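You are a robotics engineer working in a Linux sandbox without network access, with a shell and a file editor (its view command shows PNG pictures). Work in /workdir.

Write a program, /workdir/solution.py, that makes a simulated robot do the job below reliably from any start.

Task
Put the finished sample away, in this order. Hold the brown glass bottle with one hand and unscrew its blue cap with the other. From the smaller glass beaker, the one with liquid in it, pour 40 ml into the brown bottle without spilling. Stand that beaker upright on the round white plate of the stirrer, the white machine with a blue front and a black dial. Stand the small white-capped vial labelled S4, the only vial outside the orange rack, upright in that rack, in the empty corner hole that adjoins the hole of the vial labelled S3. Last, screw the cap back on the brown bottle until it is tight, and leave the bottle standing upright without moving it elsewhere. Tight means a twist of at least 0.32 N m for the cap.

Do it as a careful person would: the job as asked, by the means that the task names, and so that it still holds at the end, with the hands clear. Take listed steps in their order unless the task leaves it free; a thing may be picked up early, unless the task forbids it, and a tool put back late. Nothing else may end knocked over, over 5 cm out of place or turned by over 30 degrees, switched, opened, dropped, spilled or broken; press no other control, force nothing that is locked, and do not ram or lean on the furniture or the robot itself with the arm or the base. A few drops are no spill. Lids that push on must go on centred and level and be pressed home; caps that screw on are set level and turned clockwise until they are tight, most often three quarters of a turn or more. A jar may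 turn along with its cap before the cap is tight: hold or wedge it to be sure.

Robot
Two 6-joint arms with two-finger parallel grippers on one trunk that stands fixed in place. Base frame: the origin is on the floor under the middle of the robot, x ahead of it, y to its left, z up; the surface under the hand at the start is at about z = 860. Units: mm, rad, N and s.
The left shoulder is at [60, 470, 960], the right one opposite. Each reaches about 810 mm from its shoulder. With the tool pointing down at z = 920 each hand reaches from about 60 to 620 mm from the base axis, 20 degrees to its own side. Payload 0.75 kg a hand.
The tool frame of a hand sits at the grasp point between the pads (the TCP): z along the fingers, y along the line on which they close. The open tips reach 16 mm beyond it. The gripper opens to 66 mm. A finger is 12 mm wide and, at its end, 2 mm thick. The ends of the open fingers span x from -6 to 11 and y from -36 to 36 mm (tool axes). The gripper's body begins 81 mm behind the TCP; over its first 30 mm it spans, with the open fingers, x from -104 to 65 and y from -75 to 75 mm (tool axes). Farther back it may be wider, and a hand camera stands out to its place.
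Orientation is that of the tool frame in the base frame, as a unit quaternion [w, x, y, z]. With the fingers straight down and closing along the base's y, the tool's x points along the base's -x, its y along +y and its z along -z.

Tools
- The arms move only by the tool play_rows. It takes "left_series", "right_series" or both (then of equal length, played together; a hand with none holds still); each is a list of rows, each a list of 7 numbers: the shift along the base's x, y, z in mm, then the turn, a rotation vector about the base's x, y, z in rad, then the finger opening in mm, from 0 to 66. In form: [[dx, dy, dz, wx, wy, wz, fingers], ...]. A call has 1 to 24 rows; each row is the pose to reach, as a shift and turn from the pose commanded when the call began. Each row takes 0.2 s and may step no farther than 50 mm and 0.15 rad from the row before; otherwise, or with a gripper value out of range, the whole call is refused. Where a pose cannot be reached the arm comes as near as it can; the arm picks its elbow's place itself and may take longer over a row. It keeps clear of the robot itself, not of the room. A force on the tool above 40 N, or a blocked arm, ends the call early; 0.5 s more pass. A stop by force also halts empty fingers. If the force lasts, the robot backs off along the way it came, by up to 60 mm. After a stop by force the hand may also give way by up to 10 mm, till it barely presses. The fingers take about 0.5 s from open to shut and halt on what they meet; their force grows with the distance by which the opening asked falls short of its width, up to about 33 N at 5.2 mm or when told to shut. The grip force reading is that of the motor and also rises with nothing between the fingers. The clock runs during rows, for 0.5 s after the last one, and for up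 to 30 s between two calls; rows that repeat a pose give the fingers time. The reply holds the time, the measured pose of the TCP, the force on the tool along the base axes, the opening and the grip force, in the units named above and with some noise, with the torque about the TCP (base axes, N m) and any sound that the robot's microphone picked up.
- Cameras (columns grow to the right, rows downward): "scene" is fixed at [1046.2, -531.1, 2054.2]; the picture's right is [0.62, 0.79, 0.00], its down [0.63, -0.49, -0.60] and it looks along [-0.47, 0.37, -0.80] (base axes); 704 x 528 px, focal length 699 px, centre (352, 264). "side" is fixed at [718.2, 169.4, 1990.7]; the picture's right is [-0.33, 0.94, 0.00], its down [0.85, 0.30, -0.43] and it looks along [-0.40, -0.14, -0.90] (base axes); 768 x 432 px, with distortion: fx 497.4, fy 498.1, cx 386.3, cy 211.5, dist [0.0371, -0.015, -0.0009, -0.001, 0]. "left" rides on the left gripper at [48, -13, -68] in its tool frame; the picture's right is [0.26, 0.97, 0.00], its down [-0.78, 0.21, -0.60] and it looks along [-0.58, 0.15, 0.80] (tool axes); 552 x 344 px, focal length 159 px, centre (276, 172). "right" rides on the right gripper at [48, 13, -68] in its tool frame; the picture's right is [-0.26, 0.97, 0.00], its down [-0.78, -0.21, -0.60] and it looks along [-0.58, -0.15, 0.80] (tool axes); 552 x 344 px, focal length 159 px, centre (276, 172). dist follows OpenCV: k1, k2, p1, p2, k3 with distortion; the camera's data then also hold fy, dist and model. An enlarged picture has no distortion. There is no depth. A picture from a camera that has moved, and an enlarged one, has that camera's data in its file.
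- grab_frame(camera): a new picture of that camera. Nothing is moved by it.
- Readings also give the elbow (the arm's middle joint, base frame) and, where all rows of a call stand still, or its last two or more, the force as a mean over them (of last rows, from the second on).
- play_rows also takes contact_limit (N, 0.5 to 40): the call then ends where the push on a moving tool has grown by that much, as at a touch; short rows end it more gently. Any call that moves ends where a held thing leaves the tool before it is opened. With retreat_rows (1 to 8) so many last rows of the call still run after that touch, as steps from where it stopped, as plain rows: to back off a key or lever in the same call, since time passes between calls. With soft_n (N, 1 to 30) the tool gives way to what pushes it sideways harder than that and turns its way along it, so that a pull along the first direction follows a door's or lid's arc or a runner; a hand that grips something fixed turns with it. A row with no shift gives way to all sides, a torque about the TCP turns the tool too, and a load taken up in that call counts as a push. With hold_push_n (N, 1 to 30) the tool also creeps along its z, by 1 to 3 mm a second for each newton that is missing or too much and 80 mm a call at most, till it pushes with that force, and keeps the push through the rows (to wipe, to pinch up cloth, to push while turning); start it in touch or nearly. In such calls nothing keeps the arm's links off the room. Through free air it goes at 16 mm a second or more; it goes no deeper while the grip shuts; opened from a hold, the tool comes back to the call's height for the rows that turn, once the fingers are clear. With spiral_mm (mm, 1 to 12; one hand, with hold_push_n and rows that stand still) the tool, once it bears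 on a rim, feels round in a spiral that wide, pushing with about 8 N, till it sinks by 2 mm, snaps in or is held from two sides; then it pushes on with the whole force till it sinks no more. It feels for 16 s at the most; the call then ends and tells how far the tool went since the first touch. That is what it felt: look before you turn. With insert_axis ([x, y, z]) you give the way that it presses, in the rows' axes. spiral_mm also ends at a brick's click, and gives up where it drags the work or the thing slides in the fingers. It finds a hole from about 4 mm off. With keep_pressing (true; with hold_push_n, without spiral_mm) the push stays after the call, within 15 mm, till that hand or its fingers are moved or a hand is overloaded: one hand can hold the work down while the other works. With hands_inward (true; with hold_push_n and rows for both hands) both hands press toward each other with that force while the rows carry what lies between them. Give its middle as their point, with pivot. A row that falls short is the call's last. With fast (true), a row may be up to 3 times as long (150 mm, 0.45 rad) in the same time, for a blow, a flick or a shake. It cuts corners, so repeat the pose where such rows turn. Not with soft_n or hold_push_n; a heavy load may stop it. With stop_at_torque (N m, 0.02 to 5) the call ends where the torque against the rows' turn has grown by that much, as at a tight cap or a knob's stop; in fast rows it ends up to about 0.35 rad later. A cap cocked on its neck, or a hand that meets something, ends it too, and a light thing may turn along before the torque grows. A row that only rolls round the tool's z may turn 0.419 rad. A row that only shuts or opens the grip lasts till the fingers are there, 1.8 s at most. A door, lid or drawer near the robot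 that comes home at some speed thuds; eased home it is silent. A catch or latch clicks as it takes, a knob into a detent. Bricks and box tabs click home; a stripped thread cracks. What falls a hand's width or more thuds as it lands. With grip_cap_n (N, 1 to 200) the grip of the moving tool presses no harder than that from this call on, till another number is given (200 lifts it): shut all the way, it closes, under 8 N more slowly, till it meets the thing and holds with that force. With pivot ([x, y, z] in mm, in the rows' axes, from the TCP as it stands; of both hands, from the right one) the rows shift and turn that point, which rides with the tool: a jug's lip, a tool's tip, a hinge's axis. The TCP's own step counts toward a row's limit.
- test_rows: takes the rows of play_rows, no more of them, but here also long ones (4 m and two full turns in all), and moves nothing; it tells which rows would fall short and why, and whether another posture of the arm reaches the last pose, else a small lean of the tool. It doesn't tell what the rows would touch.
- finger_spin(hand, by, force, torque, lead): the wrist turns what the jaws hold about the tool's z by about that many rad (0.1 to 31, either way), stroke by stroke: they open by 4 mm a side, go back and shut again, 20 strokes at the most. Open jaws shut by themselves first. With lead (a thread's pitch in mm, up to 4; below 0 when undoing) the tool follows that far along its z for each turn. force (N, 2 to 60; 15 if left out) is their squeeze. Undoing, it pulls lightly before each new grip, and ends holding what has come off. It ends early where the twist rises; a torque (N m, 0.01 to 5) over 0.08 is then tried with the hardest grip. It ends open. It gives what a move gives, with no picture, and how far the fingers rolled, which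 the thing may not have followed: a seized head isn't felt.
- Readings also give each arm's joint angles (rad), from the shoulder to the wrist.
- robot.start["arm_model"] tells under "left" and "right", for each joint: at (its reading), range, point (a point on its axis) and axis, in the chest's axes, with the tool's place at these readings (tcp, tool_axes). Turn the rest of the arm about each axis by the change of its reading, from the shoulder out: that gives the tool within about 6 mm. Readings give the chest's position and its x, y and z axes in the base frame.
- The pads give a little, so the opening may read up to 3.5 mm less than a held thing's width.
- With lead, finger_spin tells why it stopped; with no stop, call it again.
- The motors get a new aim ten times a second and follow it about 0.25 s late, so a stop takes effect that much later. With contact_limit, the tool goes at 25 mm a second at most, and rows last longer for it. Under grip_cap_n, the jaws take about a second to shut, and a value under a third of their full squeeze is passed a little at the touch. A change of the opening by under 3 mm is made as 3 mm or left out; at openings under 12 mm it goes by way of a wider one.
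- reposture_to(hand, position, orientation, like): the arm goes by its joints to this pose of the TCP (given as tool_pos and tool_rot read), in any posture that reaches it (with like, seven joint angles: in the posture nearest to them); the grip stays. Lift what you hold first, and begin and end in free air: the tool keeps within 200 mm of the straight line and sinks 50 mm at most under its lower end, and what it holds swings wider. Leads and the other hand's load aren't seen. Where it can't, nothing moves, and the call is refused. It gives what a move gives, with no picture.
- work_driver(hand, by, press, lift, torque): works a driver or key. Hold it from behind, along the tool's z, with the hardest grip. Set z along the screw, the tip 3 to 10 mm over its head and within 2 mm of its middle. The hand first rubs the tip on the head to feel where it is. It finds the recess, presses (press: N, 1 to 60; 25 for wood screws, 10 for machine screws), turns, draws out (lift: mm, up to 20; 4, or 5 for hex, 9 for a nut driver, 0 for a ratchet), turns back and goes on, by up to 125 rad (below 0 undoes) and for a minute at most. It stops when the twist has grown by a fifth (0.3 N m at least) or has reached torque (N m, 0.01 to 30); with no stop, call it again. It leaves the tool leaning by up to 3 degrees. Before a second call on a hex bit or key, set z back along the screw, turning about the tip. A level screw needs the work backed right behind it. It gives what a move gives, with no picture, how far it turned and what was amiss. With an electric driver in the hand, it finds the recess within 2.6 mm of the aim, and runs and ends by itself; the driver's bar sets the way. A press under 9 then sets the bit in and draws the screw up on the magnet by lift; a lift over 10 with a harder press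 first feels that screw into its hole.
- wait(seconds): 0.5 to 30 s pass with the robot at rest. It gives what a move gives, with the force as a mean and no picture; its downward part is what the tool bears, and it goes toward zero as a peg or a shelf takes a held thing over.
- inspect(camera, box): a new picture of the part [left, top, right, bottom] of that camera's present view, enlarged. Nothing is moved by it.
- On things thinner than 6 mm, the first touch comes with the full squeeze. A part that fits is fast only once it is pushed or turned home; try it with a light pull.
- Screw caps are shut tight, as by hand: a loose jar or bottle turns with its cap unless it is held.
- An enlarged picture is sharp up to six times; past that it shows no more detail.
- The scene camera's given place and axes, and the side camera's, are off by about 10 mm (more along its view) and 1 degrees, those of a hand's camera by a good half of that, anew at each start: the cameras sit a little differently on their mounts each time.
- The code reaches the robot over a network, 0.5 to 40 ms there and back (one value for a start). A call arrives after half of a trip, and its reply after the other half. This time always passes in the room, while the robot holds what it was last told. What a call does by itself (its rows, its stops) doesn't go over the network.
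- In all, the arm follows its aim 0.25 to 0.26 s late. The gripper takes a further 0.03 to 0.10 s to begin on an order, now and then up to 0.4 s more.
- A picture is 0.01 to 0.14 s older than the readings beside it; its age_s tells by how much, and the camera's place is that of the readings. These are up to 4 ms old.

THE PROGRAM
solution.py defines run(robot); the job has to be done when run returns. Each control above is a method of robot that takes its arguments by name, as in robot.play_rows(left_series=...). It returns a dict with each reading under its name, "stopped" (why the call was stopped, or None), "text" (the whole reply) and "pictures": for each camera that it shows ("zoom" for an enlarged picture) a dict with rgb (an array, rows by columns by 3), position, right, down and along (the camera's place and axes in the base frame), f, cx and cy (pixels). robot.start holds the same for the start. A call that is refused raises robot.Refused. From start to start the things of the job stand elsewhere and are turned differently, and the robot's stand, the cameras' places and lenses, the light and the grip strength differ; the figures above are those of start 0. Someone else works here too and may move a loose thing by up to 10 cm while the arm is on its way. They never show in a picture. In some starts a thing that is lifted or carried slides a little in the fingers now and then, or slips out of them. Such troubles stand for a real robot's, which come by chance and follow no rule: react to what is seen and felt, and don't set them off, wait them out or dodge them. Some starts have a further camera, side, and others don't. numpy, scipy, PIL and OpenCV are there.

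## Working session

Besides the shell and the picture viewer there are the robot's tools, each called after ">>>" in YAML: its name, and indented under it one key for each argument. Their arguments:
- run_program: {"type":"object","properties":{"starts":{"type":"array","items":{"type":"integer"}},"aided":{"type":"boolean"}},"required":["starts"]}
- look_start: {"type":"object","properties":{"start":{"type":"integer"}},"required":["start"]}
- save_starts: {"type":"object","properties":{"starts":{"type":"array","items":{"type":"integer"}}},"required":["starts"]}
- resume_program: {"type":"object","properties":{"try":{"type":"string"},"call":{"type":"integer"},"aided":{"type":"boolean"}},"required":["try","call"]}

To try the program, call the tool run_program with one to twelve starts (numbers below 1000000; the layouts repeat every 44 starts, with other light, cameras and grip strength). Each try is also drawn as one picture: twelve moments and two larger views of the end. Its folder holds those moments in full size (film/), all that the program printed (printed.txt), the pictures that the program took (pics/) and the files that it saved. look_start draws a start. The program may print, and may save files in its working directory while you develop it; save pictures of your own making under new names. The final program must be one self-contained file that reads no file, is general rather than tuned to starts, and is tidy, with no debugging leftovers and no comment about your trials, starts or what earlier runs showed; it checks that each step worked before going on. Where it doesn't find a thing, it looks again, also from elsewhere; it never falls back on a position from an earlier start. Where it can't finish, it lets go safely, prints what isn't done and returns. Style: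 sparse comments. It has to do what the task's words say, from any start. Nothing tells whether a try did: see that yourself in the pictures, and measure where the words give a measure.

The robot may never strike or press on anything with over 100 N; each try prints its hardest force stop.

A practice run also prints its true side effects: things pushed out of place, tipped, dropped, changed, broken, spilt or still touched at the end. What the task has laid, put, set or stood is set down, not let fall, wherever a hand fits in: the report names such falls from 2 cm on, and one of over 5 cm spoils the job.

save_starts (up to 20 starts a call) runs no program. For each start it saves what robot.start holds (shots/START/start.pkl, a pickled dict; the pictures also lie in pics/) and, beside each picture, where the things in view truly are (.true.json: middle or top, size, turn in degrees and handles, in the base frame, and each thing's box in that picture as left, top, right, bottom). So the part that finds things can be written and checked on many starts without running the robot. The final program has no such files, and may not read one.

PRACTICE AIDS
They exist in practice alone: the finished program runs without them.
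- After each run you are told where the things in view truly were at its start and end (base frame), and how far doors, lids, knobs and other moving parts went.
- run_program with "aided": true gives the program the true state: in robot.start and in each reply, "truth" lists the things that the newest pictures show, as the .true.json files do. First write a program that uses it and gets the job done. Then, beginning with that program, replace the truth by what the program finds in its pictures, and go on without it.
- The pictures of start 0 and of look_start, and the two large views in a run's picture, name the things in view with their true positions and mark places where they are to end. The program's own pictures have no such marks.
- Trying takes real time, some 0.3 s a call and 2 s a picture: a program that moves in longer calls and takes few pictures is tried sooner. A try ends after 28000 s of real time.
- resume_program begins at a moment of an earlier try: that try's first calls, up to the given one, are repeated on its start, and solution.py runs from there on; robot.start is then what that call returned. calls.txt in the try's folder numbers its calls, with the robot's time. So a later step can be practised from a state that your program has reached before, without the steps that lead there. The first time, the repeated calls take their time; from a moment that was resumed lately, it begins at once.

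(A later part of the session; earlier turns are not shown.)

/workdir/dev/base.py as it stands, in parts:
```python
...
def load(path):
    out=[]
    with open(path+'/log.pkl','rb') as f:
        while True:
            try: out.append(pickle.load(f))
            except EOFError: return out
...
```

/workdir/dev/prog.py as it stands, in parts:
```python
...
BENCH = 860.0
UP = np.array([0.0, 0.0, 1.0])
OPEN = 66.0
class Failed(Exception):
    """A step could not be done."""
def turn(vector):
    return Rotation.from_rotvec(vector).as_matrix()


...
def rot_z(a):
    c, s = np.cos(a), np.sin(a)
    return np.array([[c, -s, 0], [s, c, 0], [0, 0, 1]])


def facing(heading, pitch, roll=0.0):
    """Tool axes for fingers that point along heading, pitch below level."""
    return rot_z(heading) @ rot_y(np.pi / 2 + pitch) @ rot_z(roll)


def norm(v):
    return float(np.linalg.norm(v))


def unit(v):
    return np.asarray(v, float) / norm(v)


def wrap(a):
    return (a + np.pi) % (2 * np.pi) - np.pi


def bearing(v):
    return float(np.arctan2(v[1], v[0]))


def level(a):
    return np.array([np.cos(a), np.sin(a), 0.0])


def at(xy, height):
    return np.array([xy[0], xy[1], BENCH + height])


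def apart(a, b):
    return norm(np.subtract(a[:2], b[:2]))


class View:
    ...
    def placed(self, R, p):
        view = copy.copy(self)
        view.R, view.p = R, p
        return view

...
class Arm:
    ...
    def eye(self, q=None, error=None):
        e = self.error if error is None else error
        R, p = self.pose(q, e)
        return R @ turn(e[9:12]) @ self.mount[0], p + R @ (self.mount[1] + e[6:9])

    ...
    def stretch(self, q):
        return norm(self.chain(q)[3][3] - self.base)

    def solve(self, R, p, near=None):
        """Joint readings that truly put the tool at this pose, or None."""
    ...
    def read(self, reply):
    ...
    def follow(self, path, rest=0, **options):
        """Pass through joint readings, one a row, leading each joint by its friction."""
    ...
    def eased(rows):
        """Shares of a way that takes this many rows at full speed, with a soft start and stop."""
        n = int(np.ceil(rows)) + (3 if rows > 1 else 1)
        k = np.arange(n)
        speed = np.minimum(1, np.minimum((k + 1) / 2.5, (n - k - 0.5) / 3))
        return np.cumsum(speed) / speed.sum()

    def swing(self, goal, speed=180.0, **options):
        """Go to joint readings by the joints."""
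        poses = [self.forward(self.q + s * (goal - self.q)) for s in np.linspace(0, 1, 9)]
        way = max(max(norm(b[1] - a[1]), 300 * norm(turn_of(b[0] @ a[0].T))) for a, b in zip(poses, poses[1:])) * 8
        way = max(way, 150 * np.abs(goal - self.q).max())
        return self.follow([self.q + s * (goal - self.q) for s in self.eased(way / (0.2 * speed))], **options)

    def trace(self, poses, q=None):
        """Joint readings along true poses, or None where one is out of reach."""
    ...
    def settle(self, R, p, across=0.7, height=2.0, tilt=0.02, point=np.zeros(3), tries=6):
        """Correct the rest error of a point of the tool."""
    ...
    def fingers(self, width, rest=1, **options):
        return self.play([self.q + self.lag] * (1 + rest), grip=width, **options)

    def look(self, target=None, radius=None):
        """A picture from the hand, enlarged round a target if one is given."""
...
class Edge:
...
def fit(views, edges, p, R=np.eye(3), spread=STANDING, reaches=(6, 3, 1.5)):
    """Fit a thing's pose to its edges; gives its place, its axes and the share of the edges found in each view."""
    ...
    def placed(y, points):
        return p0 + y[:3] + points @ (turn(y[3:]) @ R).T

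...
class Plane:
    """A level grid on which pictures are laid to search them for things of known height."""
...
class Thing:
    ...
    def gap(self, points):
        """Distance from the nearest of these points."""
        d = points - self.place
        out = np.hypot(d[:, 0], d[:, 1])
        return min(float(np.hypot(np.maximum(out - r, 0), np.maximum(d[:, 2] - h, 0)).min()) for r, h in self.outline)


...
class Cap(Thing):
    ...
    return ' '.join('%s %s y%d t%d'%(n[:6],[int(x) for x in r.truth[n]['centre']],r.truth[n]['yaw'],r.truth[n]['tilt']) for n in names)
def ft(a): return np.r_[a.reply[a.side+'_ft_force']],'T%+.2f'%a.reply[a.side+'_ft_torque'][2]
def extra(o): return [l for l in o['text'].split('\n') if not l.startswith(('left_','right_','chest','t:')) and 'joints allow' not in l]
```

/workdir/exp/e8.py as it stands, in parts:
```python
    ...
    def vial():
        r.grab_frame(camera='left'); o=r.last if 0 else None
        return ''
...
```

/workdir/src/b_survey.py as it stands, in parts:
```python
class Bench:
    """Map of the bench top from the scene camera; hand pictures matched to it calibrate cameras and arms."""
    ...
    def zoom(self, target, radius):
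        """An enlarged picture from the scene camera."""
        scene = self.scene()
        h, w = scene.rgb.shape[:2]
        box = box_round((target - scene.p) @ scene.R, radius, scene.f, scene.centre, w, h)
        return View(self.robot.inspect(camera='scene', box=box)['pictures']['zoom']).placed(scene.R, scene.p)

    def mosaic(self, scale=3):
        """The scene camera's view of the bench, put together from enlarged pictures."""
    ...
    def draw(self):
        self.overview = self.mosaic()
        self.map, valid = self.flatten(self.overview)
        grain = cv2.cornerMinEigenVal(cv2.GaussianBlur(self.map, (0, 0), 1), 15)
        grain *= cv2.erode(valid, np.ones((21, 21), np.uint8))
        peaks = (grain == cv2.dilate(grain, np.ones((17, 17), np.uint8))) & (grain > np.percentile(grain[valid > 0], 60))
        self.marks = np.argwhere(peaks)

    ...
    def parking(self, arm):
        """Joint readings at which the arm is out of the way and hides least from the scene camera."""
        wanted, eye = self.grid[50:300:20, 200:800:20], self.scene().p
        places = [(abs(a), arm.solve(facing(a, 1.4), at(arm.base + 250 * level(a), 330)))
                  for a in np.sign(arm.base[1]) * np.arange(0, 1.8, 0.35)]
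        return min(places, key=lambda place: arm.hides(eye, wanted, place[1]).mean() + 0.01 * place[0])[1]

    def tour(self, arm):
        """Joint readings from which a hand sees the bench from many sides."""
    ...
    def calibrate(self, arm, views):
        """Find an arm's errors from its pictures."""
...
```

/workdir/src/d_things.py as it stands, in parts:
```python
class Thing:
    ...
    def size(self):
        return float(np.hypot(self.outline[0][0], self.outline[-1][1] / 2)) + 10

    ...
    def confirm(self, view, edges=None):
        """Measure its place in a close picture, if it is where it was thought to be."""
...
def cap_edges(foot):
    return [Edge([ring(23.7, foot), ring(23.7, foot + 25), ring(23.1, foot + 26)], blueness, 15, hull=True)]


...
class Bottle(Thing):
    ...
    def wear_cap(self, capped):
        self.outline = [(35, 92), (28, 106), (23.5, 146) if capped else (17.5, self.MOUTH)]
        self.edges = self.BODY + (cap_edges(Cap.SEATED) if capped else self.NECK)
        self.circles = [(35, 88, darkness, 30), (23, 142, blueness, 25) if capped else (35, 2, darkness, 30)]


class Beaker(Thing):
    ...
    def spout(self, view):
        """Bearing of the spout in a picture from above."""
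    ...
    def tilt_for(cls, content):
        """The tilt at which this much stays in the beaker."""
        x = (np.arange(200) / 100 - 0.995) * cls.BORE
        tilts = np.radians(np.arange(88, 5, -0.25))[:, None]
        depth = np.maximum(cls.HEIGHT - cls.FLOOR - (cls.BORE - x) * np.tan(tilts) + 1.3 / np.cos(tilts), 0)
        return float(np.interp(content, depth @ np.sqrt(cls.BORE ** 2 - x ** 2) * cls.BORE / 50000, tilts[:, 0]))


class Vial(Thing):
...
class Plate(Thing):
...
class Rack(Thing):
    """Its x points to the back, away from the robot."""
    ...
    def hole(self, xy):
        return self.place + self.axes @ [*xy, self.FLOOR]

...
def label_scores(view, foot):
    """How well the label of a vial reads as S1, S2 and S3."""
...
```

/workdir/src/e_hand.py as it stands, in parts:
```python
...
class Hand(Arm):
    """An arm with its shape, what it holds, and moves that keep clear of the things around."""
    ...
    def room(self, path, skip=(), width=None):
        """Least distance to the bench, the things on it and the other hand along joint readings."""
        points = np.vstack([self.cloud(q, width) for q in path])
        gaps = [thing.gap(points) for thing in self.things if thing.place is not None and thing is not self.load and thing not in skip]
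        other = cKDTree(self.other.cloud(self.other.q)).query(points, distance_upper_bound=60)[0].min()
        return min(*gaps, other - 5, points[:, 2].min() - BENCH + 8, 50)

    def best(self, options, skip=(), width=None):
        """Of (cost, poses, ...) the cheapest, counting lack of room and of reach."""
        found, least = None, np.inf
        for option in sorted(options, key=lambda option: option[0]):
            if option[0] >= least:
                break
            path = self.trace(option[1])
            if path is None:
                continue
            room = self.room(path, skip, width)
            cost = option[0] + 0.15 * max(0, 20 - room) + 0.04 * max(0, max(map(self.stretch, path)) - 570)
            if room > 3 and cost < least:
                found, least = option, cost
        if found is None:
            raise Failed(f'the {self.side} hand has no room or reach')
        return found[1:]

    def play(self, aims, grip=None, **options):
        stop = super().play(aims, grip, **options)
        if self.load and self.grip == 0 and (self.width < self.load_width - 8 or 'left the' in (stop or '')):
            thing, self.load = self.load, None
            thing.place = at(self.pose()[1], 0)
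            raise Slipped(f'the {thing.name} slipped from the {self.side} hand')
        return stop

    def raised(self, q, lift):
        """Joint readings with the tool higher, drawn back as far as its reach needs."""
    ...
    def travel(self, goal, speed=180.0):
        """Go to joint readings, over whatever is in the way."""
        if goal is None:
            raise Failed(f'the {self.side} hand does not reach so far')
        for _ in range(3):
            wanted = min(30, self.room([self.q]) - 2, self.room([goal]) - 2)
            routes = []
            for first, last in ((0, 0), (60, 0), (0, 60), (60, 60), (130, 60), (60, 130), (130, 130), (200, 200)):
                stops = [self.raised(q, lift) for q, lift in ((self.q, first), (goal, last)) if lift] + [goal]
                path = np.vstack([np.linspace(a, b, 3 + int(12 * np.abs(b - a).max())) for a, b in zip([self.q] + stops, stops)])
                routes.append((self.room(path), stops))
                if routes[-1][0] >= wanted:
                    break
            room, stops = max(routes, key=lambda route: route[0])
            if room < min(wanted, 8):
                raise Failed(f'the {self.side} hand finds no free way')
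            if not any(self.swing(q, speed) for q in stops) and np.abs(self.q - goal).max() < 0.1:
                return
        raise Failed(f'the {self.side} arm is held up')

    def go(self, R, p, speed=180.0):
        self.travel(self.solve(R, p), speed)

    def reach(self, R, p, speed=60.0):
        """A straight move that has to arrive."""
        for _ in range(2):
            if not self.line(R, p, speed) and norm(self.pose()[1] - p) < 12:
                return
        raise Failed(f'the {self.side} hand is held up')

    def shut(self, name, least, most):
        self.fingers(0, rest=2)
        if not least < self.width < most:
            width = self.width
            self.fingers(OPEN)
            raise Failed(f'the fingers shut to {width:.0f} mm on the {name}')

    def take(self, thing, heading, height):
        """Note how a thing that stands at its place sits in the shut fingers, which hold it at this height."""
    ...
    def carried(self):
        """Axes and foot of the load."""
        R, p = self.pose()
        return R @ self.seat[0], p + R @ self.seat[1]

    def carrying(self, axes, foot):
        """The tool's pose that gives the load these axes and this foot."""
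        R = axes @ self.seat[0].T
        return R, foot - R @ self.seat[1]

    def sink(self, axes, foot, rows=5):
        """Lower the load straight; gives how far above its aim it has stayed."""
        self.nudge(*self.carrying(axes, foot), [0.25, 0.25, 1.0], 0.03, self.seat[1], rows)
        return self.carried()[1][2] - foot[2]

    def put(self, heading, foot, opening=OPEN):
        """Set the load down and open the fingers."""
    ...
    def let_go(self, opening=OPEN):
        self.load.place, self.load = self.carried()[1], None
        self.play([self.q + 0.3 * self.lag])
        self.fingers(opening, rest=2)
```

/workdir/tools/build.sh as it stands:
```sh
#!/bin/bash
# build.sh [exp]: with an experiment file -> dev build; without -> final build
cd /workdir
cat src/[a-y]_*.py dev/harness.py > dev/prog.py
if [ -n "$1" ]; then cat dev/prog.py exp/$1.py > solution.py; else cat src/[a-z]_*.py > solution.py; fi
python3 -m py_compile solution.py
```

```bash
cd /workdir; cat > src/f_job.py <<'E'


class Job:
    """The bench, the two hands and the ways of finding things that all steps share."""

    def __init__(self, robot):
        self.robot = robot
        self.things = Bottle(), Cap(), Beaker(), Vial(), Rack(), Plate()
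        self.bottle, self.cap, self.beaker, self.vial, self.rack, self.plate = self.things
        self.left, self.right = self.hands = Hand(robot, 'left', self.things), Hand(robot, 'right', self.things)
        self.left.other, self.right.other = self.right, self.left
        self.bench = Bench(robot, self.hands)

    def pictures(self, hand, stops):
        views = []
        for q in stops:
            if q is not None and hand.room([q]) > 25:
                hand.travel(q, speed=220)
                views.append(hand.look())
        return views

    def rest(self, hand):
        """Lift a hand and draw it back to its own side."""
        self.rise(hand)
        heading = -0.15 * np.sign(hand.base[1])
        hand.go(facing(heading, 1.2), at(hand.base + 260 * level(heading), 290), speed=220)

    @staticmethod
    def rise(hand, height=200):
        lift = BENCH + height - hand.pose()[1][2]
        if lift > 10:
            hand.reach(*hand.pose(hand.raised(hand.q, lift)), speed=120)

    def survey(self):
        for hand in self.hands:
            hand.travel(self.bench.parking(hand), speed=220)
        self.bench.draw()
        taken = []
        for hand in (self.right, self.left):
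            views = self.pictures(hand, self.bench.tour(hand))
            self.rest(hand)
            if not self.bench.calibrate(hand, views):
                raise Failed(f'the {hand.side} arm could not be calibrated')
            taken += [(hand, view) for view in views]
        views = [view.placed(*hand.eye(view.q)) for hand, view in taken] + [self.bench.overview]
        plane = Plane((240, -600), (880, 420))
        for thing, hand in ((self.rack, self.left), (self.plate, self.right), (self.bottle, self.right),
                            (self.beaker, self.right), (self.vial, self.left)):
            if not thing.search(plane, views, self.others(thing)):
                self.search(hand, thing)
                self.rest(hand)

    def others(self, thing):
        return [other for other in self.things if other is not thing and other.place is not None]

    def search(self, hand, thing):
        """Look for a thing from above: round its last place, then all over the bench."""
        self.rise(hand)
        if thing.place is not None:
            toward = bearing(thing.place - hand.base)
            spots = [at(thing.place - back * level(toward + swerve), 240) for back, swerve in ((170, -0.6), (90, 0), (170, 0.6))]
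            views = self.pictures(hand, [hand.solve(facing(bearing(thing.place - p), 1.1), p) for p in spots])
            views.append(self.bench.zoom(thing.middle(), 170))
            if thing.search(Plane(thing.place[:2] - 200, thing.place[:2] + 200), views, self.others(thing)):
                return
        views = self.pictures(hand, self.bench.tour(hand))
        self.rest(hand)
        if not thing.search(Plane((240, -600), (880, 420)), views + [self.bench.mosaic()], self.others(thing)):
            raise Failed(f'the {thing.name} is not to be found')

    def inspect(self, hand, thing, plan):
        """Measure a thing from the viewpoints of a plan; if it is not there, find it and plan anew."""
        for _ in range(3):
            viewpoints, *rest = plan()
            views = []
            for R, p in viewpoints:
                hand.go(R, p)
                views.append(hand.look(thing.middle(), thing.size()))
                if not thing.confirm(views[-1]):
                    break
            else:
                return views, *rest
            self.search(hand, thing)
        raise Failed(f'the {thing.name} does not show clearly')
E
cat > src/g_bottle.py <<'E'


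class CapWork:
    """One hand holds the bottle by its shoulder, the other works the cap."""

    HOLD, GRIP, LOOSELY = 104.0, 141.0, 56.0

    def __init__(self, job):
        self.job, self.bottle, self.cap = job, job.bottle, job.cap
        self.holder, self.turner = job.left, job.right
        self.holding = False

    def plan_hold(self):
        hand, place = self.holder, self.bottle.place
        toward = bearing(place - hand.base)
        options = []
        for swerve in np.arange(-0.9, 0.8, 0.15):
            for pitch in (0.0, 0.15, 0.3):
                R = facing(toward + swerve, pitch)
                options.append((abs(swerve) + 3 * pitch, [(R, at(place, self.HOLD) - s * R[:, 2]) for s in (75, 50, 25, 4)]))
        poses, = hand.best(options, skip=[self.bottle], width=OPEN)
        above, = hand.best([(back / 100, [(facing(toward, 0.9), at(place - back * level(toward), 190))]) for back in range(90, 250, 20)])
        return [above[0], poses[0]], poses[0][0]

    def hold(self):
        if self.holding:
            return
        hand = self.holder
        _, R = self.job.inspect(hand, self.bottle, self.plan_hold)
        p = self.bottle.place + self.HOLD * UP - 4 * R[:, 2]
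        hand.settle(R, p - 66 * R[:, 2], across=2.0, tries=3)
        hand.reach(R, p, speed=45)
        hand.settle(R, p, across=1.0, height=1.5)
        try:
            hand.shut(self.bottle.name, 49, 62)
        except Failed:
            hand.reach(R, p - 75 * R[:, 2])
            raise
        self.holding = True

    def release(self):
        if self.holding:
            self.holding = False
            self.holder.fingers(OPEN, rest=2)
            R, p = self.holder.pose()
            self.holder.reach(R, p - 70 * R[:, 2] + 8 * UP)

    def plan_strokes(self):
        """The least lean of the hand that allows long strokes; gives its viewpoint, the lean and the strokes' ends."""
        hand, top = self.turner, at(self.bottle.place, self.GRIP)
        toward = bearing(top - hand.base)
        for lean in (0.0, 0.35, 0.5, 0.62, 0.75):
            longest, run = [], []
            for heading in toward + (np.arange(-2.9, 2.95, 0.1) if lean == 0 else np.arange(-1.0, 1.05, 0.05)):
                q = hand.solve(facing(heading, np.pi / 2 - lean), top)
                free = q is not None and hand.stretch(q) < 586 and hand.room([q], [self.bottle], self.LOOSELY) > 2
                run = run + [heading] if free else []
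                longest = max(longest, run, key=len)
            if longest and longest[-1] - longest[0] > 1.35:
                middle, half = (longest[0] + longest[-1]) / 2, min((longest[-1] - longest[0]) / 2, 1.35)
                above = facing(middle, np.pi / 2 - lean), top + 32 * UP
                q = hand.solve(*above)
                if q is not None and hand.stretch(q) < 588:
                    return [above], np.pi / 2 - lean, (middle - half, middle + half)
        raise Failed('the cap is out of reach')

    def stroke(self, by, **options):
        """Turn the hand about the cap's axis, anticlockwise from above."""
        hand = self.turner
        R, p = hand.pose()
        axis = R @ facing(0, self.pitch)[2]
        rows = int(np.ceil(abs(by) / (0.13 if self.pitch > 1.5 else 0.07)))
        path = hand.trace([(turn(s * by * axis) @ R, p) for s in np.arange(1, rows + 1) / rows], hand.q)
        if path is None:
            raise Failed('the stroke is out of reach')
        return hand.follow(path, **options)

    def heading(self):
        """Where in its stroke the turning hand is."""
        middle = np.mean(self.ends)
        return middle + wrap(bearing(self.turner.pose()[0][:, 1]) - np.pi / 2 - middle)

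    def grip(self, heading):
        """Take the cap anew at this heading."""
        hand = self.turner
        if hand.grip != self.LOOSELY:
            hand.play([hand.q + 0.3 * hand.lag])
            hand.fingers(self.LOOSELY)
        if abs(heading - self.heading()) > 0.05:
            self.stroke(heading - self.heading())
        hand.settle(facing(heading, self.pitch), self.axis + self.GRIP * UP, across=0.8, height=1.3, tries=4)
        hand.shut(self.cap.name, 42, 49)

    def seen_cap(self, height):
        """Axes and foot of a cap that is about this high over the bottle, in the holding hand's picture."""
        view = self.holder.look(at(self.bottle.place, 138), 45)
        foot, axes, share = fit([view], cap_edges(0), self.neck + height * UP, spread=(4, 4, 6, 0.05, 0.05, 1e-5), reaches=(8, 4, 2, 1.2))
        return axes, foot

    def unscrew(self):
        hand = self.turner
        self.hold()
        self.neck = self.bottle.place
        hand.fingers(self.LOOSELY)
        _, self.pitch, self.ends = self.job.inspect(hand, self.bottle, self.plan_strokes)
        self.axis, middle = self.bottle.place, np.mean(self.ends)
        R = facing(middle, self.pitch)
        self.seen_cap(Cap.SEATED)
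        hand.settle(R, self.axis + (self.GRIP + 22) * UP, across=1.5, height=4, tries=3)
        hand.reach(R, self.axis + self.GRIP * UP, speed=35)
        turned = 0.0
        while turned < 8.2:
            self.grip(self.ends[0])
            start = self.heading()
            self.stroke(self.ends[1] - start)
            turned += self.heading() - start
            self.seen_cap(Cap.SEATED + 2)
        self.grip(middle)
        self.cap.place = self.axis + Cap.LOOSE * UP
        hand.take(self.cap, middle, 15)
        hand.sink(rot_z(middle), self.cap.place + 10 * UP)
        self.seen_cap(Cap.LOOSE + 10)
        hand.reach(*hand.carrying(rot_z(middle), self.cap.place + 32 * UP), speed=35)
        self.seen_cap(Cap.LOOSE + 32)
        self.bottle.wear_cap(False)

    def lay_cap(self):
        """Put the cap on a free spot near the bench's front."""
        hand, job = self.turner, self.job
        options = []
        for x in job.rack.place[0] - np.array([230, 200, 170]):
            for y in np.sign(hand.base[1]) * np.arange(160, 560, 30):
                spot = at((x, y), 0)
                toward = bearing(spot - hand.base)
                nearest = min(thing.gap(spot[None]) for thing in job.others(self.cap))
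                way = apart(spot, job.beaker.place - 110 * unit(at(job.beaker.place, 0) - at(hand.base, 0)))
                cost = max(0, 130 - nearest) / 20 + max(0, 120 - way) / 20 + apart(spot, self.bottle.place) / 500
                heading = toward - (np.pi / 2 if self.pitch > 1.5 else 0)
                options.append((cost, [hand.carrying(rot_z(heading), spot + h * UP) for h in (70, 8)], heading, spot))
        poses, heading, spot = hand.best(options)
        hand.go(*poses[0])
        hand.put(heading, spot)
        hand.reach(*poses[0])

    def plan_pick(self):
        hand, place = self.turner, self.cap.place
        toward = bearing(place - hand.base)
        options = []
        for swerve in np.arange(-2.8, 2.9, 0.2) if self.pitch > 1.5 else np.arange(-0.8, 0.9, 0.2):
            R = facing(toward + swerve, self.pitch)
            cost = abs(swerve + np.pi / 2) if self.pitch > 1.5 else abs(swerve)
            options.append((cost, [(R, at(place, h)) for h in (75, 45, 22)], toward + swerve))
        poses, heading = hand.best(options, skip=[self.cap], width=OPEN)
        return poses[:1], heading

    def pick_cap(self):
        hand = self.turner
        _, heading = self.job.inspect(hand, self.cap, self.plan_pick)
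        R, p = facing(heading, self.pitch), self.cap.place + 22 * UP
        hand.reach(R, p, speed=40)
        hand.settle(R, p, across=1.0, height=1.3)
        hand.shut(self.cap.name, 42, 49)
        self.cap.confirm(hand.look(self.cap.middle(), 35))
        hand.take(self.cap, heading, 15)
        hand.reach(R, p + 50 * UP)

    def refit(self):
        hand = self.turner
        self.hold()
        view = self.holder.look(at(self.bottle.place, 125), 35)
        self.neck, _, share = fit([view], Bottle.NECK, self.bottle.place, spread=(4, 4, 3, 1e-5, 1e-5, 1e-5), reaches=(5, 2.5, 1.2))
        _, self.pitch, self.ends = self.plan_strokes()
        self.pick_cap()
        middle = np.mean(self.ends)
        axes, foot = rot_z(middle), at(self.neck, Bottle.MOUTH + 6)
        hand.go(*hand.carrying(axes, foot + 12 * UP))
        for _ in range(4):
            hand.settle(*hand.carrying(axes, foot), across=0.5, height=2.0, point=hand.seat[1])
            _, seen = self.seen_cap(Bottle.MOUTH + 6)
            miss = self.neck + (Bottle.MOUTH + 6) * UP - seen
            foot = hand.carried()[1] + miss
            if norm(miss[:2]) < 0.7:
                break
        hand.sink(axes, foot - 12 * UP, rows=8)
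        self.seen_cap(Bottle.MOUTH - 6)
        hand.sink(axes, foot - 22 * UP)
        self.seen_cap(Cap.LOOSE)
        self.axis = hand.carried()[1] * [1, 1, 0] + [0, 0, foot[2] - Bottle.MOUTH - 6]
        hand.let_go(self.LOOSELY)
        self.cap.place = None
        self.bottle.wear_cap(True)

    def twist(self):
        return self.turner.reply[self.turner.side + '_ft_torque'][2]

    def tighten(self):
        hand = self.turner
        tight = False
        for _ in range(9):
            self.grip(self.ends[1])
            if self.stroke(self.ends[0] - self.heading(), stop_at_torque=0.3):
                for _ in range(12):
                    tight = abs(self.twist()) > 0.7
                    if tight or self.heading() < self.ends[0] - 0.1:
                        break
                    self.stroke(-0.06)
            self.seen_cap(Cap.SEATED + 2)
            if tight:
                break
        hand.play([hand.q + 0.3 * hand.lag])
        hand.fingers(self.LOOSELY)
        self.job.rise(hand, 180)
        if not tight:
            raise Failed('the cap does not get tight')
E
cat > src/h_beaker.py <<'E'


class Pouring:
    """The right hand pours in stages, reading the beaker's level on the bench between them."""

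    WANTED, GRIP, PITCH = 40.0, 38.0, np.radians(35)

    def __init__(self, job):
        self.job, self.hand, self.beaker, self.bottle = job, job.right, job.beaker, job.bottle
        self.full = self.spout = None

    def viewpoints(self, heading):
        place = at(self.beaker.place, 0)
        return [(facing(heading, 1.45), place + 125 * UP + 10 * level(heading)),
                (facing(heading, 1.0), place + 112 * UP - 48 * level(heading))]

    def grasp_way(self, heading, place):
        R = facing(heading, self.PITCH)
        return [(R, place + self.GRIP * UP - back * level(heading) + up * UP) for back, up in ((60, 35), (45, 12), (20, 4), (0, 0))]

    def plan_look(self):
        toward = bearing(self.beaker.place - self.hand.base)
        return self.hand.best([(abs(swerve), self.viewpoints(toward + swerve)) for swerve in np.arange(-1.2, 1.3, 0.2)], width=OPEN)

    def measure(self):
        """How much is in the beaker, by two pictures from the hand and one from the scene camera."""
        self.hand.fingers(OPEN, rest=0)
        views, = self.job.inspect(self.hand, self.beaker, self.plan_look)
        place, amounts = self.beaker.place, []
        for view in [self.job.bench.zoom(self.beaker.middle(), 55)] + views:
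            if self.beaker.confirm(view):
                amounts.append(self.beaker.content(view))
                if view is views[0]:
                    self.spout = self.beaker.spout(view)
        self.beaker.place = place
        amounts = [amount for amount in amounts if amount is not None]
        if not amounts:
            raise Failed('the level in the beaker does not show')
        return float(np.median(amounts))

    def pouring(self, side, direction, tilt, up=0.0):
        """Axes and foot of the beaker when it pours over the rim at this side of the hand, into this direction."""
        axes = turn(tilt * np.cross(UP, level(direction))) @ rot_z(direction - side)
        lip = at(self.bottle.place, Bottle.MOUTH + 7 + min(25, 11 / np.tan(max(tilt, 0.1))) + up) - 6 * level(direction)
        return axes, lip - axes @ (Beaker.RIM * level(side) + Beaker.HEIGHT * UP)

    def plan_pour(self):
        """Heading of the grasp, side of the rim to pour over (clear of the spout) and direction to pour in."""
        hand, place = self.hand, self.beaker.place
        toward, onward = bearing(place - hand.base), bearing(self.bottle.place - hand.base)
        seat = facing(0, self.PITCH)
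        plans = []
        for side in np.arange(-1.0, 1.1, 0.25):
            ways = []
            for direction in onward + side + np.arange(-1.2, 1.3, 0.15):
                tipped = [self.pouring(side, direction, tilt) for tilt in (0.6, 0.9, 1.2, 1.47)]
                ways.append((0.5 * abs(direction - side - onward) + 0.8 * abs(side),
                             [(axes @ seat, foot + self.GRIP * axes[:, 2]) for axes, foot in tipped], direction))
            grasps = [(abs(swerve), self.grasp_way(toward + swerve, place), toward + swerve) for swerve in np.arange(-0.9, 1.0, 0.15)
                      if abs(wrap(toward + swerve + side - self.spout)) > 0.8]
            try:
                first, _, heading = hand.cheapest(grasps, [self.beaker], OPEN)
                second, _, direction = hand.cheapest(ways, [self.beaker], 52)
            except Failed:
                continue
            plans.append((first + second, heading, side, direction))
        if not plans:
            raise Failed('there is no room to pour')
        return min(plans)[1:]

    def grasp(self, heading):
        hand = self.hand
        way = self.grasp_way(heading, self.beaker.place)
        hand.go(*way[0], speed=120)
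        hand.reach(*way[1])
        hand.settle(*way[1], across=2.0, height=3.0, tries=3)
        hand.reach(*way[3], speed=45)
        hand.settle(*way[3], across=1.2, height=2.0)
        try:
            hand.shut(self.beaker.name, 48, 56)
        except Failed:
            self.back_off(heading)
            raise
        hand.take(self.beaker, heading, self.GRIP)

    def back_off(self, heading):
        R, p = self.hand.pose()
        self.hand.reach(R, p - 48 * level(heading) + 18 * UP)
        self.hand.reach(R, p - 65 * level(heading) + 60 * UP, speed=100)

    def tip(self, side, direction, start, end):
        hand = self.hand
        lip = hand.seat[1] + hand.seat[0] @ (Beaker.RIM * level(side) + Beaker.HEIGHT * UP)

        def pose(tilt, up=0.0):
            return hand.carrying(*self.pouring(side, direction, tilt, up))

        hand.go(*pose(0.5, 20), speed=140)
        hand.follow(hand.trace([pose(0.5 + s * (start - 0.5), 20 - 20 * s) for s in hand.eased(8)], hand.q))
        hand.settle(*pose(start), across=1.5, height=2.5, point=lip, tries=4)
        rows = int((end - start) / 0.008) + 1
        hand.follow(hand.trace([pose(tilt) for tilt in np.linspace(start, end, rows + 1)[1:]], hand.q), rest=5)
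        self.robot_wait(5)
        reached = np.arccos(hand.carried()[0][2, 2])
        hand.follow(hand.trace([pose(end + s * (0.5 - end), 20 * s ** 2) for s in hand.eased(10)], hand.q))
        return reached

    def robot_wait(self, seconds):
        self.hand.read(self.job.robot.wait(seconds=seconds))

    def pour(self):
        hand = self.hand
        content = self.measure()
        self.full = content if self.full is None else self.full
        offset = 0.0
        for stage in range(5):
            missing = self.WANTED - (self.full - content)
            if missing < 1.3:
                return
            aim = content - (missing - 7 if missing > 20 else missing)
            heading, side, direction = self.plan_pour()
            home = self.beaker.place
            self.grasp(heading)
            hand.reach(*hand.carrying(rot_z(heading), home + 40 * UP))
            start, end = Beaker.tilt_for(content) + offset - 0.1, Beaker.tilt_for(aim) + offset
            reached = self.tip(side, direction, start, end)
            hand.go(*hand.carrying(rot_z(heading), home + 40 * UP), speed=140)
            hand.put(heading, home)
            self.back_off(heading)
            content = self.measure()
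            offset = reached - Beaker.tilt_for(content)
        raise Failed('the amount is not right')

    def plan_plate(self):
        hand, place = self.hand, self.job.plate.place
        toward = bearing(place - hand.base)
        return hand.best([(back / 100, [(facing(toward, 0.95), at(place - back * level(toward), 210))]) for back in range(70, 300, 20)])

    def stand(self):
        hand, plate = self.hand, self.job.plate
        self.job.inspect(hand, plate, self.plan_plate)
        self.job.inspect(hand, self.beaker, self.plan_look)
        toward = bearing(self.beaker.place - hand.base)
        _, heading = hand.best([(abs(s), self.grasp_way(toward + s, self.beaker.place), toward + s) for s in np.arange(-0.9, 1.0, 0.15)],
                               [self.beaker], OPEN)
        home = self.beaker.place
        self.grasp(heading)
        hand.reach(*hand.carrying(rot_z(heading), home + 135 * UP), speed=100)
        heading, foot = bearing(plate.place - hand.base), plate.place + 70 * UP
        axes = rot_z(heading)
        hand.go(*hand.carrying(axes, foot + 65 * UP - 170 * level(heading)), speed=140)
        hand.reach(*hand.carrying(axes, foot + 45 * UP - 30 * level(heading)), speed=90)
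        hand.put(heading, foot)
        self.back_off(heading)
        R, p = hand.pose()
        hand.reach(facing(heading, 0.9), p - 30 * level(heading) + 30 * UP, speed=100)
        view = hand.look(self.beaker.middle(), 80)
        place, _, share = fit([view], Beaker.edges, self.beaker.place, spread=(10, 10, 2, 1e-5, 1e-5, 1e-5))
E
cat > src/i_vial.py <<'E'


class Racking:
    """The left hand, camera on top, stands the vial in the rack."""

    GRIP = 58.0

    def __init__(self, job):
        self.job, self.hand, self.vial, self.rack = job, job.left, job.vial, job.rack
        self.hole = None

    def plan_read(self):
        hand, rack = self.hand, self.rack
        ahead = bearing(rack.axes[:, 0])
        return hand.best([(abs(swerve + 0.3) + (back - 90) / 100, [(facing(ahead + swerve, 1.0), at(rack.place - back * level(ahead + swerve), 135))])
                          for swerve in np.arange(-0.7, 0.3, 0.2) for back in (90, 120, 150)])

    def choose_hole(self):
        """The back corner behind the front corner's vial that reads S3."""
        (view,), = self.job.inspect(self.hand, self.rack, self.plan_read)
        view = self.hand.look(self.rack.place + self.rack.axes @ [-21, 0, 40], 50)
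        leads = {}
        for y in (-42, 42):
            one, _, three = label_scores(view, self.rack.hole((-21, y)) - Rack.FLOOR * UP)
            leads[y] = three - one
        if abs(leads[42] - leads[-42]) < 0.1:
            raise Failed('the labels in the rack cannot be read')
        self.hole = 21, max(leads, key=leads.get)

    def tool(self, heading, pitch, foot):
        return facing(heading, pitch, np.pi), foot + self.GRIP * UP - 7 * level(heading)

    def plan_insert(self):
        hand, foot = self.hand, self.rack.hole(self.hole)
        toward = bearing(foot - hand.base)
        options = [(3 * (0.9 - pitch) + abs(swerve - 0.2), [self.tool(toward + swerve, pitch, foot + h * UP) for h in (72, 30)], toward + swerve, pitch)
                   for pitch in np.arange(0.5, 0.91, 0.1) for swerve in (-0.3, -0.2, 0.2, 0.3)]
        return hand.best(options, width=30)

    def plan_pick(self):
        hand, foot = self.hand, at(self.vial.place, 0)
        toward = bearing(foot - hand.base)
        options = [(abs(swerve - 0.2), [self.tool(toward + swerve, self.pitch, foot + h * UP - b * level(toward + swerve)) for h, b in ((45, 20), (25, 10), (0, 0))],
                    toward + swerve) for swerve in np.r_[-1.2:-0.15:0.15, 0.2:1.3:0.15]]
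        poses, heading = hand.best(options, [self.vial], 46)
        return poses[:1], heading

    def stow(self):
        hand, job = self.hand, self.job
        if self.hole is None:
            self.choose_hole()
        _, _, self.pitch = self.plan_insert()
        job.inspect(hand, self.rack, lambda: (self.plan_insert()[0][:1],))
        job.rise(hand)
        hand.fingers(46, rest=0)
        _, heading = job.inspect(hand, self.vial, self.plan_pick)
        R, p = self.tool(heading, self.pitch, self.vial.place)
        hand.reach(R, p, speed=40)
        hand.settle(R, p, across=1.0, height=1.5)
        hand.shut(self.vial.name, 25, 32)
        self.vial.confirm(hand.look(self.vial.place + 60 * UP, 25))
        hand.take(self.vial, heading, 54)
        hand.reach(R, p + 40 * UP)
        _, heading, _ = self.plan_insert()
        axes, foot = rot_z(heading), self.rack.hole(self.hole)
        hand.go(*hand.carrying(axes, foot + 72 * UP))
        hand.settle(*hand.carrying(axes, foot + 66 * UP), across=2.0, height=4, point=hand.seat[1], tries=3)
        hand.reach(*hand.carrying(axes, foot + 30 * UP), speed=30)
        self.rack.confirm(hand.look(self.rack.middle(), 90))
        foot = self.rack.hole(self.hole)
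        hand.settle(*hand.carrying(axes, foot + 27 * UP), across=0.6, height=2.0, point=hand.seat[1])
        hand.sink(axes, foot + 14 * UP, rows=8)
        hand.sink(axes, foot + 1 * UP)
        hand.let_go(37)
        R, p = hand.pose()
        hand.reach(R, p + 35 * UP - 10 * level(heading), speed=40)
        self.vial.place = None
        hand.look(self.rack.middle(), 90)
        hand.reach(R, p + 90 * UP - 70 * level(heading), speed=100)
        hand.fingers(OPEN, rest=0)
E
python3 - <<'E'
s=open('/workdir/src/e_hand.py').read()
s=s.replace('''    def best(self, options, skip=(), width=None):
        """Of (cost, poses, ...) the cheapest, counting lack of room and of reach."""''','''    def cheapest(self, options, skip=(), width=None):
        """Of (cost, poses, ...) the cheapest, counting lack of room and of reach."""''')
s=s.replace("""        return found[1:]
""","""        return least, *found[1:]

    def best(self, options, skip=(), width=None):
        return self.cheapest(options, skip, width)[1:]
""")
s=s.replace("self.swing(q, speed) for q in stops)","self.swing(q, speed, rest=int(q is goal)) for q in stops)")
open('/workdir/src/e_hand.py','w').write(s)
E
tools/build.sh d1; cd dev; cat > plan.py <<'E'
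from dbg import *
LAY=pickle.load(open('layouts.pkl','rb'))
class Fake:
    def __init__(s,st): s.start=st
def world(s):
    st=pickle.load(open(f'/workdir/shots/{s}/start.pkl','rb')); job=Job(Fake(st)); T=LAY[s]
    g=lambda n:at(list(T[n])[0],0)
    P=g('stirrer plate'); job.plate.place=P; job.bottle.place=g('lab bottle'); job.beaker.place=g('small beaker'); job.vial.place=P+[-300,220,0]; job.rack.place=P+[-140,295,0]; job.rack.axes=rot_z(.05)
    for h in job.hands:
        hd=-0.15*np.sign(h.base[1]); h.q=h.solve(facing(hd,1.2),at(h.base+260*level(hd),290))
    return job,list(T['small beaker'].values())[0]['yaw']
if __name__=='__main__':
  for s in map(int,sys.argv[1:]):
    job,yaw=world(s); c=CapWork(job); L,R=job.hands; t=time.time(); o=[s,'d%d'%apart(job.bottle.place,R.base)]
    try:
        v,Rh=c.plan_hold(); L.q=L.solve(Rh,at(job.bottle.place,104)-4*Rh[:,2]); L.width=57
        o+=['hold sw%.2f p%.2f rm%d'%(wrap(bearing(Rh[:,2])-bearing(job.bottle.place-L.base)),-np.arcsin(Rh[2,2]),L.room([L.q],[job.bottle]))]
        v,pitch,ends=c.plan_strokes(); tw=bearing(job.bottle.place-R.base); o+=['lean%.2f %.1f..%.1f'%(np.pi/2-pitch,ends[0]-tw,ends[1]-tw)]
        job.bottle.wear_cap(False); p=Pouring(job); p.spout=np.radians(yaw+180); h,side,d=p.plan_pour()
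        seat=facing(0,p.PITCH); path=R.trace([(a@seat,f+38*a[:,2]) for a,f in (p.pouring(side,d,t_) for t_ in (.5,.9,1.2,1.47))])
        o+=['pour sw%.2f side%.2f dir%.2f rm%d st%d q3 %.1f q4 %.1f'%(h-bearing(job.beaker.place-R.base),side,d-side-tw,R.room(path,[job.beaker],52),max(map(R.stretch,path)),max(abs(q[3]) for q in path),min(abs(q[4]) for q in path))]
        k=Racking(job); k.hole=(21,-42); L.q=L.solve(facing(0,1.2),at((320,430),290)); R.q=R.solve(facing(0,1.2),at((320,-430),290)); k.plan_read(); ps,hd,k.pitch=k.plan_insert(); v,hv=k.plan_pick(); o+=['vial p%.1f sw%.2f/%.2f'%(k.pitch,hd-bearing(job.rack.hole(k.hole)-L.base),hv-bearing(job.vial.place-L.base))]
    except Failed as e: o+=[e]
    print(*o,'%.0fs'%(time.time()-t),sep=' | ',flush=True)
E
python3 plan.py 0 5 12 13 14 18 26 27 31 35 43
```

```text
0 | d393 | hold sw0.00 p-0.00 rm46 | lean0.00 -1.3..1.4 | pour sw0.15 side0.00 dir0.30 rm19 st508 q3 0.2 q4 0.9 | vial p0.8 sw0.20/0.20 | 1s
5 | d369 | hold sw0.15 p-0.00 rm27 | lean0.00 -1.3..1.4 | pour sw0.00 side0.00 dir0.45 rm18 st486 q3 0.3 q4 1.0 | vial p0.8 sw0.20/0.20 | 1s
12 | d462 | hold sw0.00 p-0.00 rm47 | lean0.00 -1.3..1.4 | pour sw0.00 side0.00 dir0.30 rm20 st570 q3 0.2 q4 0.9 | vial p0.9 sw0.20/0.20 | 1s
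13 | d605 | hold sw0.75 p-0.00 rm26 | the cap is out of reach | 0s
14 | d580 | hold sw0.15 p-0.00 rm23 | lean0.50 -0.4..1.0 | pour sw-0.60 side0.75 dir1.20 rm7 st566 q3 0.6 q4 0.6 | vial p0.9 sw0.20/-0.30 | 0s
18 | d607 | hold sw0.45 p0.15 rm20 | the cap is out of reach | 0s
26 | d441 | hold sw0.00 p-0.00 rm43 | lean0.00 -1.3..1.4 | pour sw0.30 side0.00 dir0.45 rm18 st548 q3 0.3 q4 1.0 | vial p0.8 sw0.20/0.20 | 1s
27 | d535 | hold sw0.00 p-0.00 rm25 | lean0.35 -0.6..1.0 | pour sw0.00 side0.75 dir1.05 rm7 st506 q3 0.7 q4 0.7 | vial p0.9 sw0.20/0.20 | 0s
31 | d571 | hold sw-0.60 p0.15 rm22 | the cap is out of reach | 0s
35 | d406 | hold sw0.30 p-0.00 rm22 | lean0.00 -1.3..1.4 | pour sw0.15 side0.00 dir0.75 rm19 st510 q3 0.4 q4 1.1 | vial p0.8 sw0.20/0.20 | 1s
43 | d520 | hold sw0.15 p-0.00 rm22 | lean0.00 -1.3..1.4 | pour sw-0.60 side-0.50 dir-0.00 rm8 st587 q3 0.6 q4 0.8 | vial p0.6 sw0.20/0.20 | 0s
```

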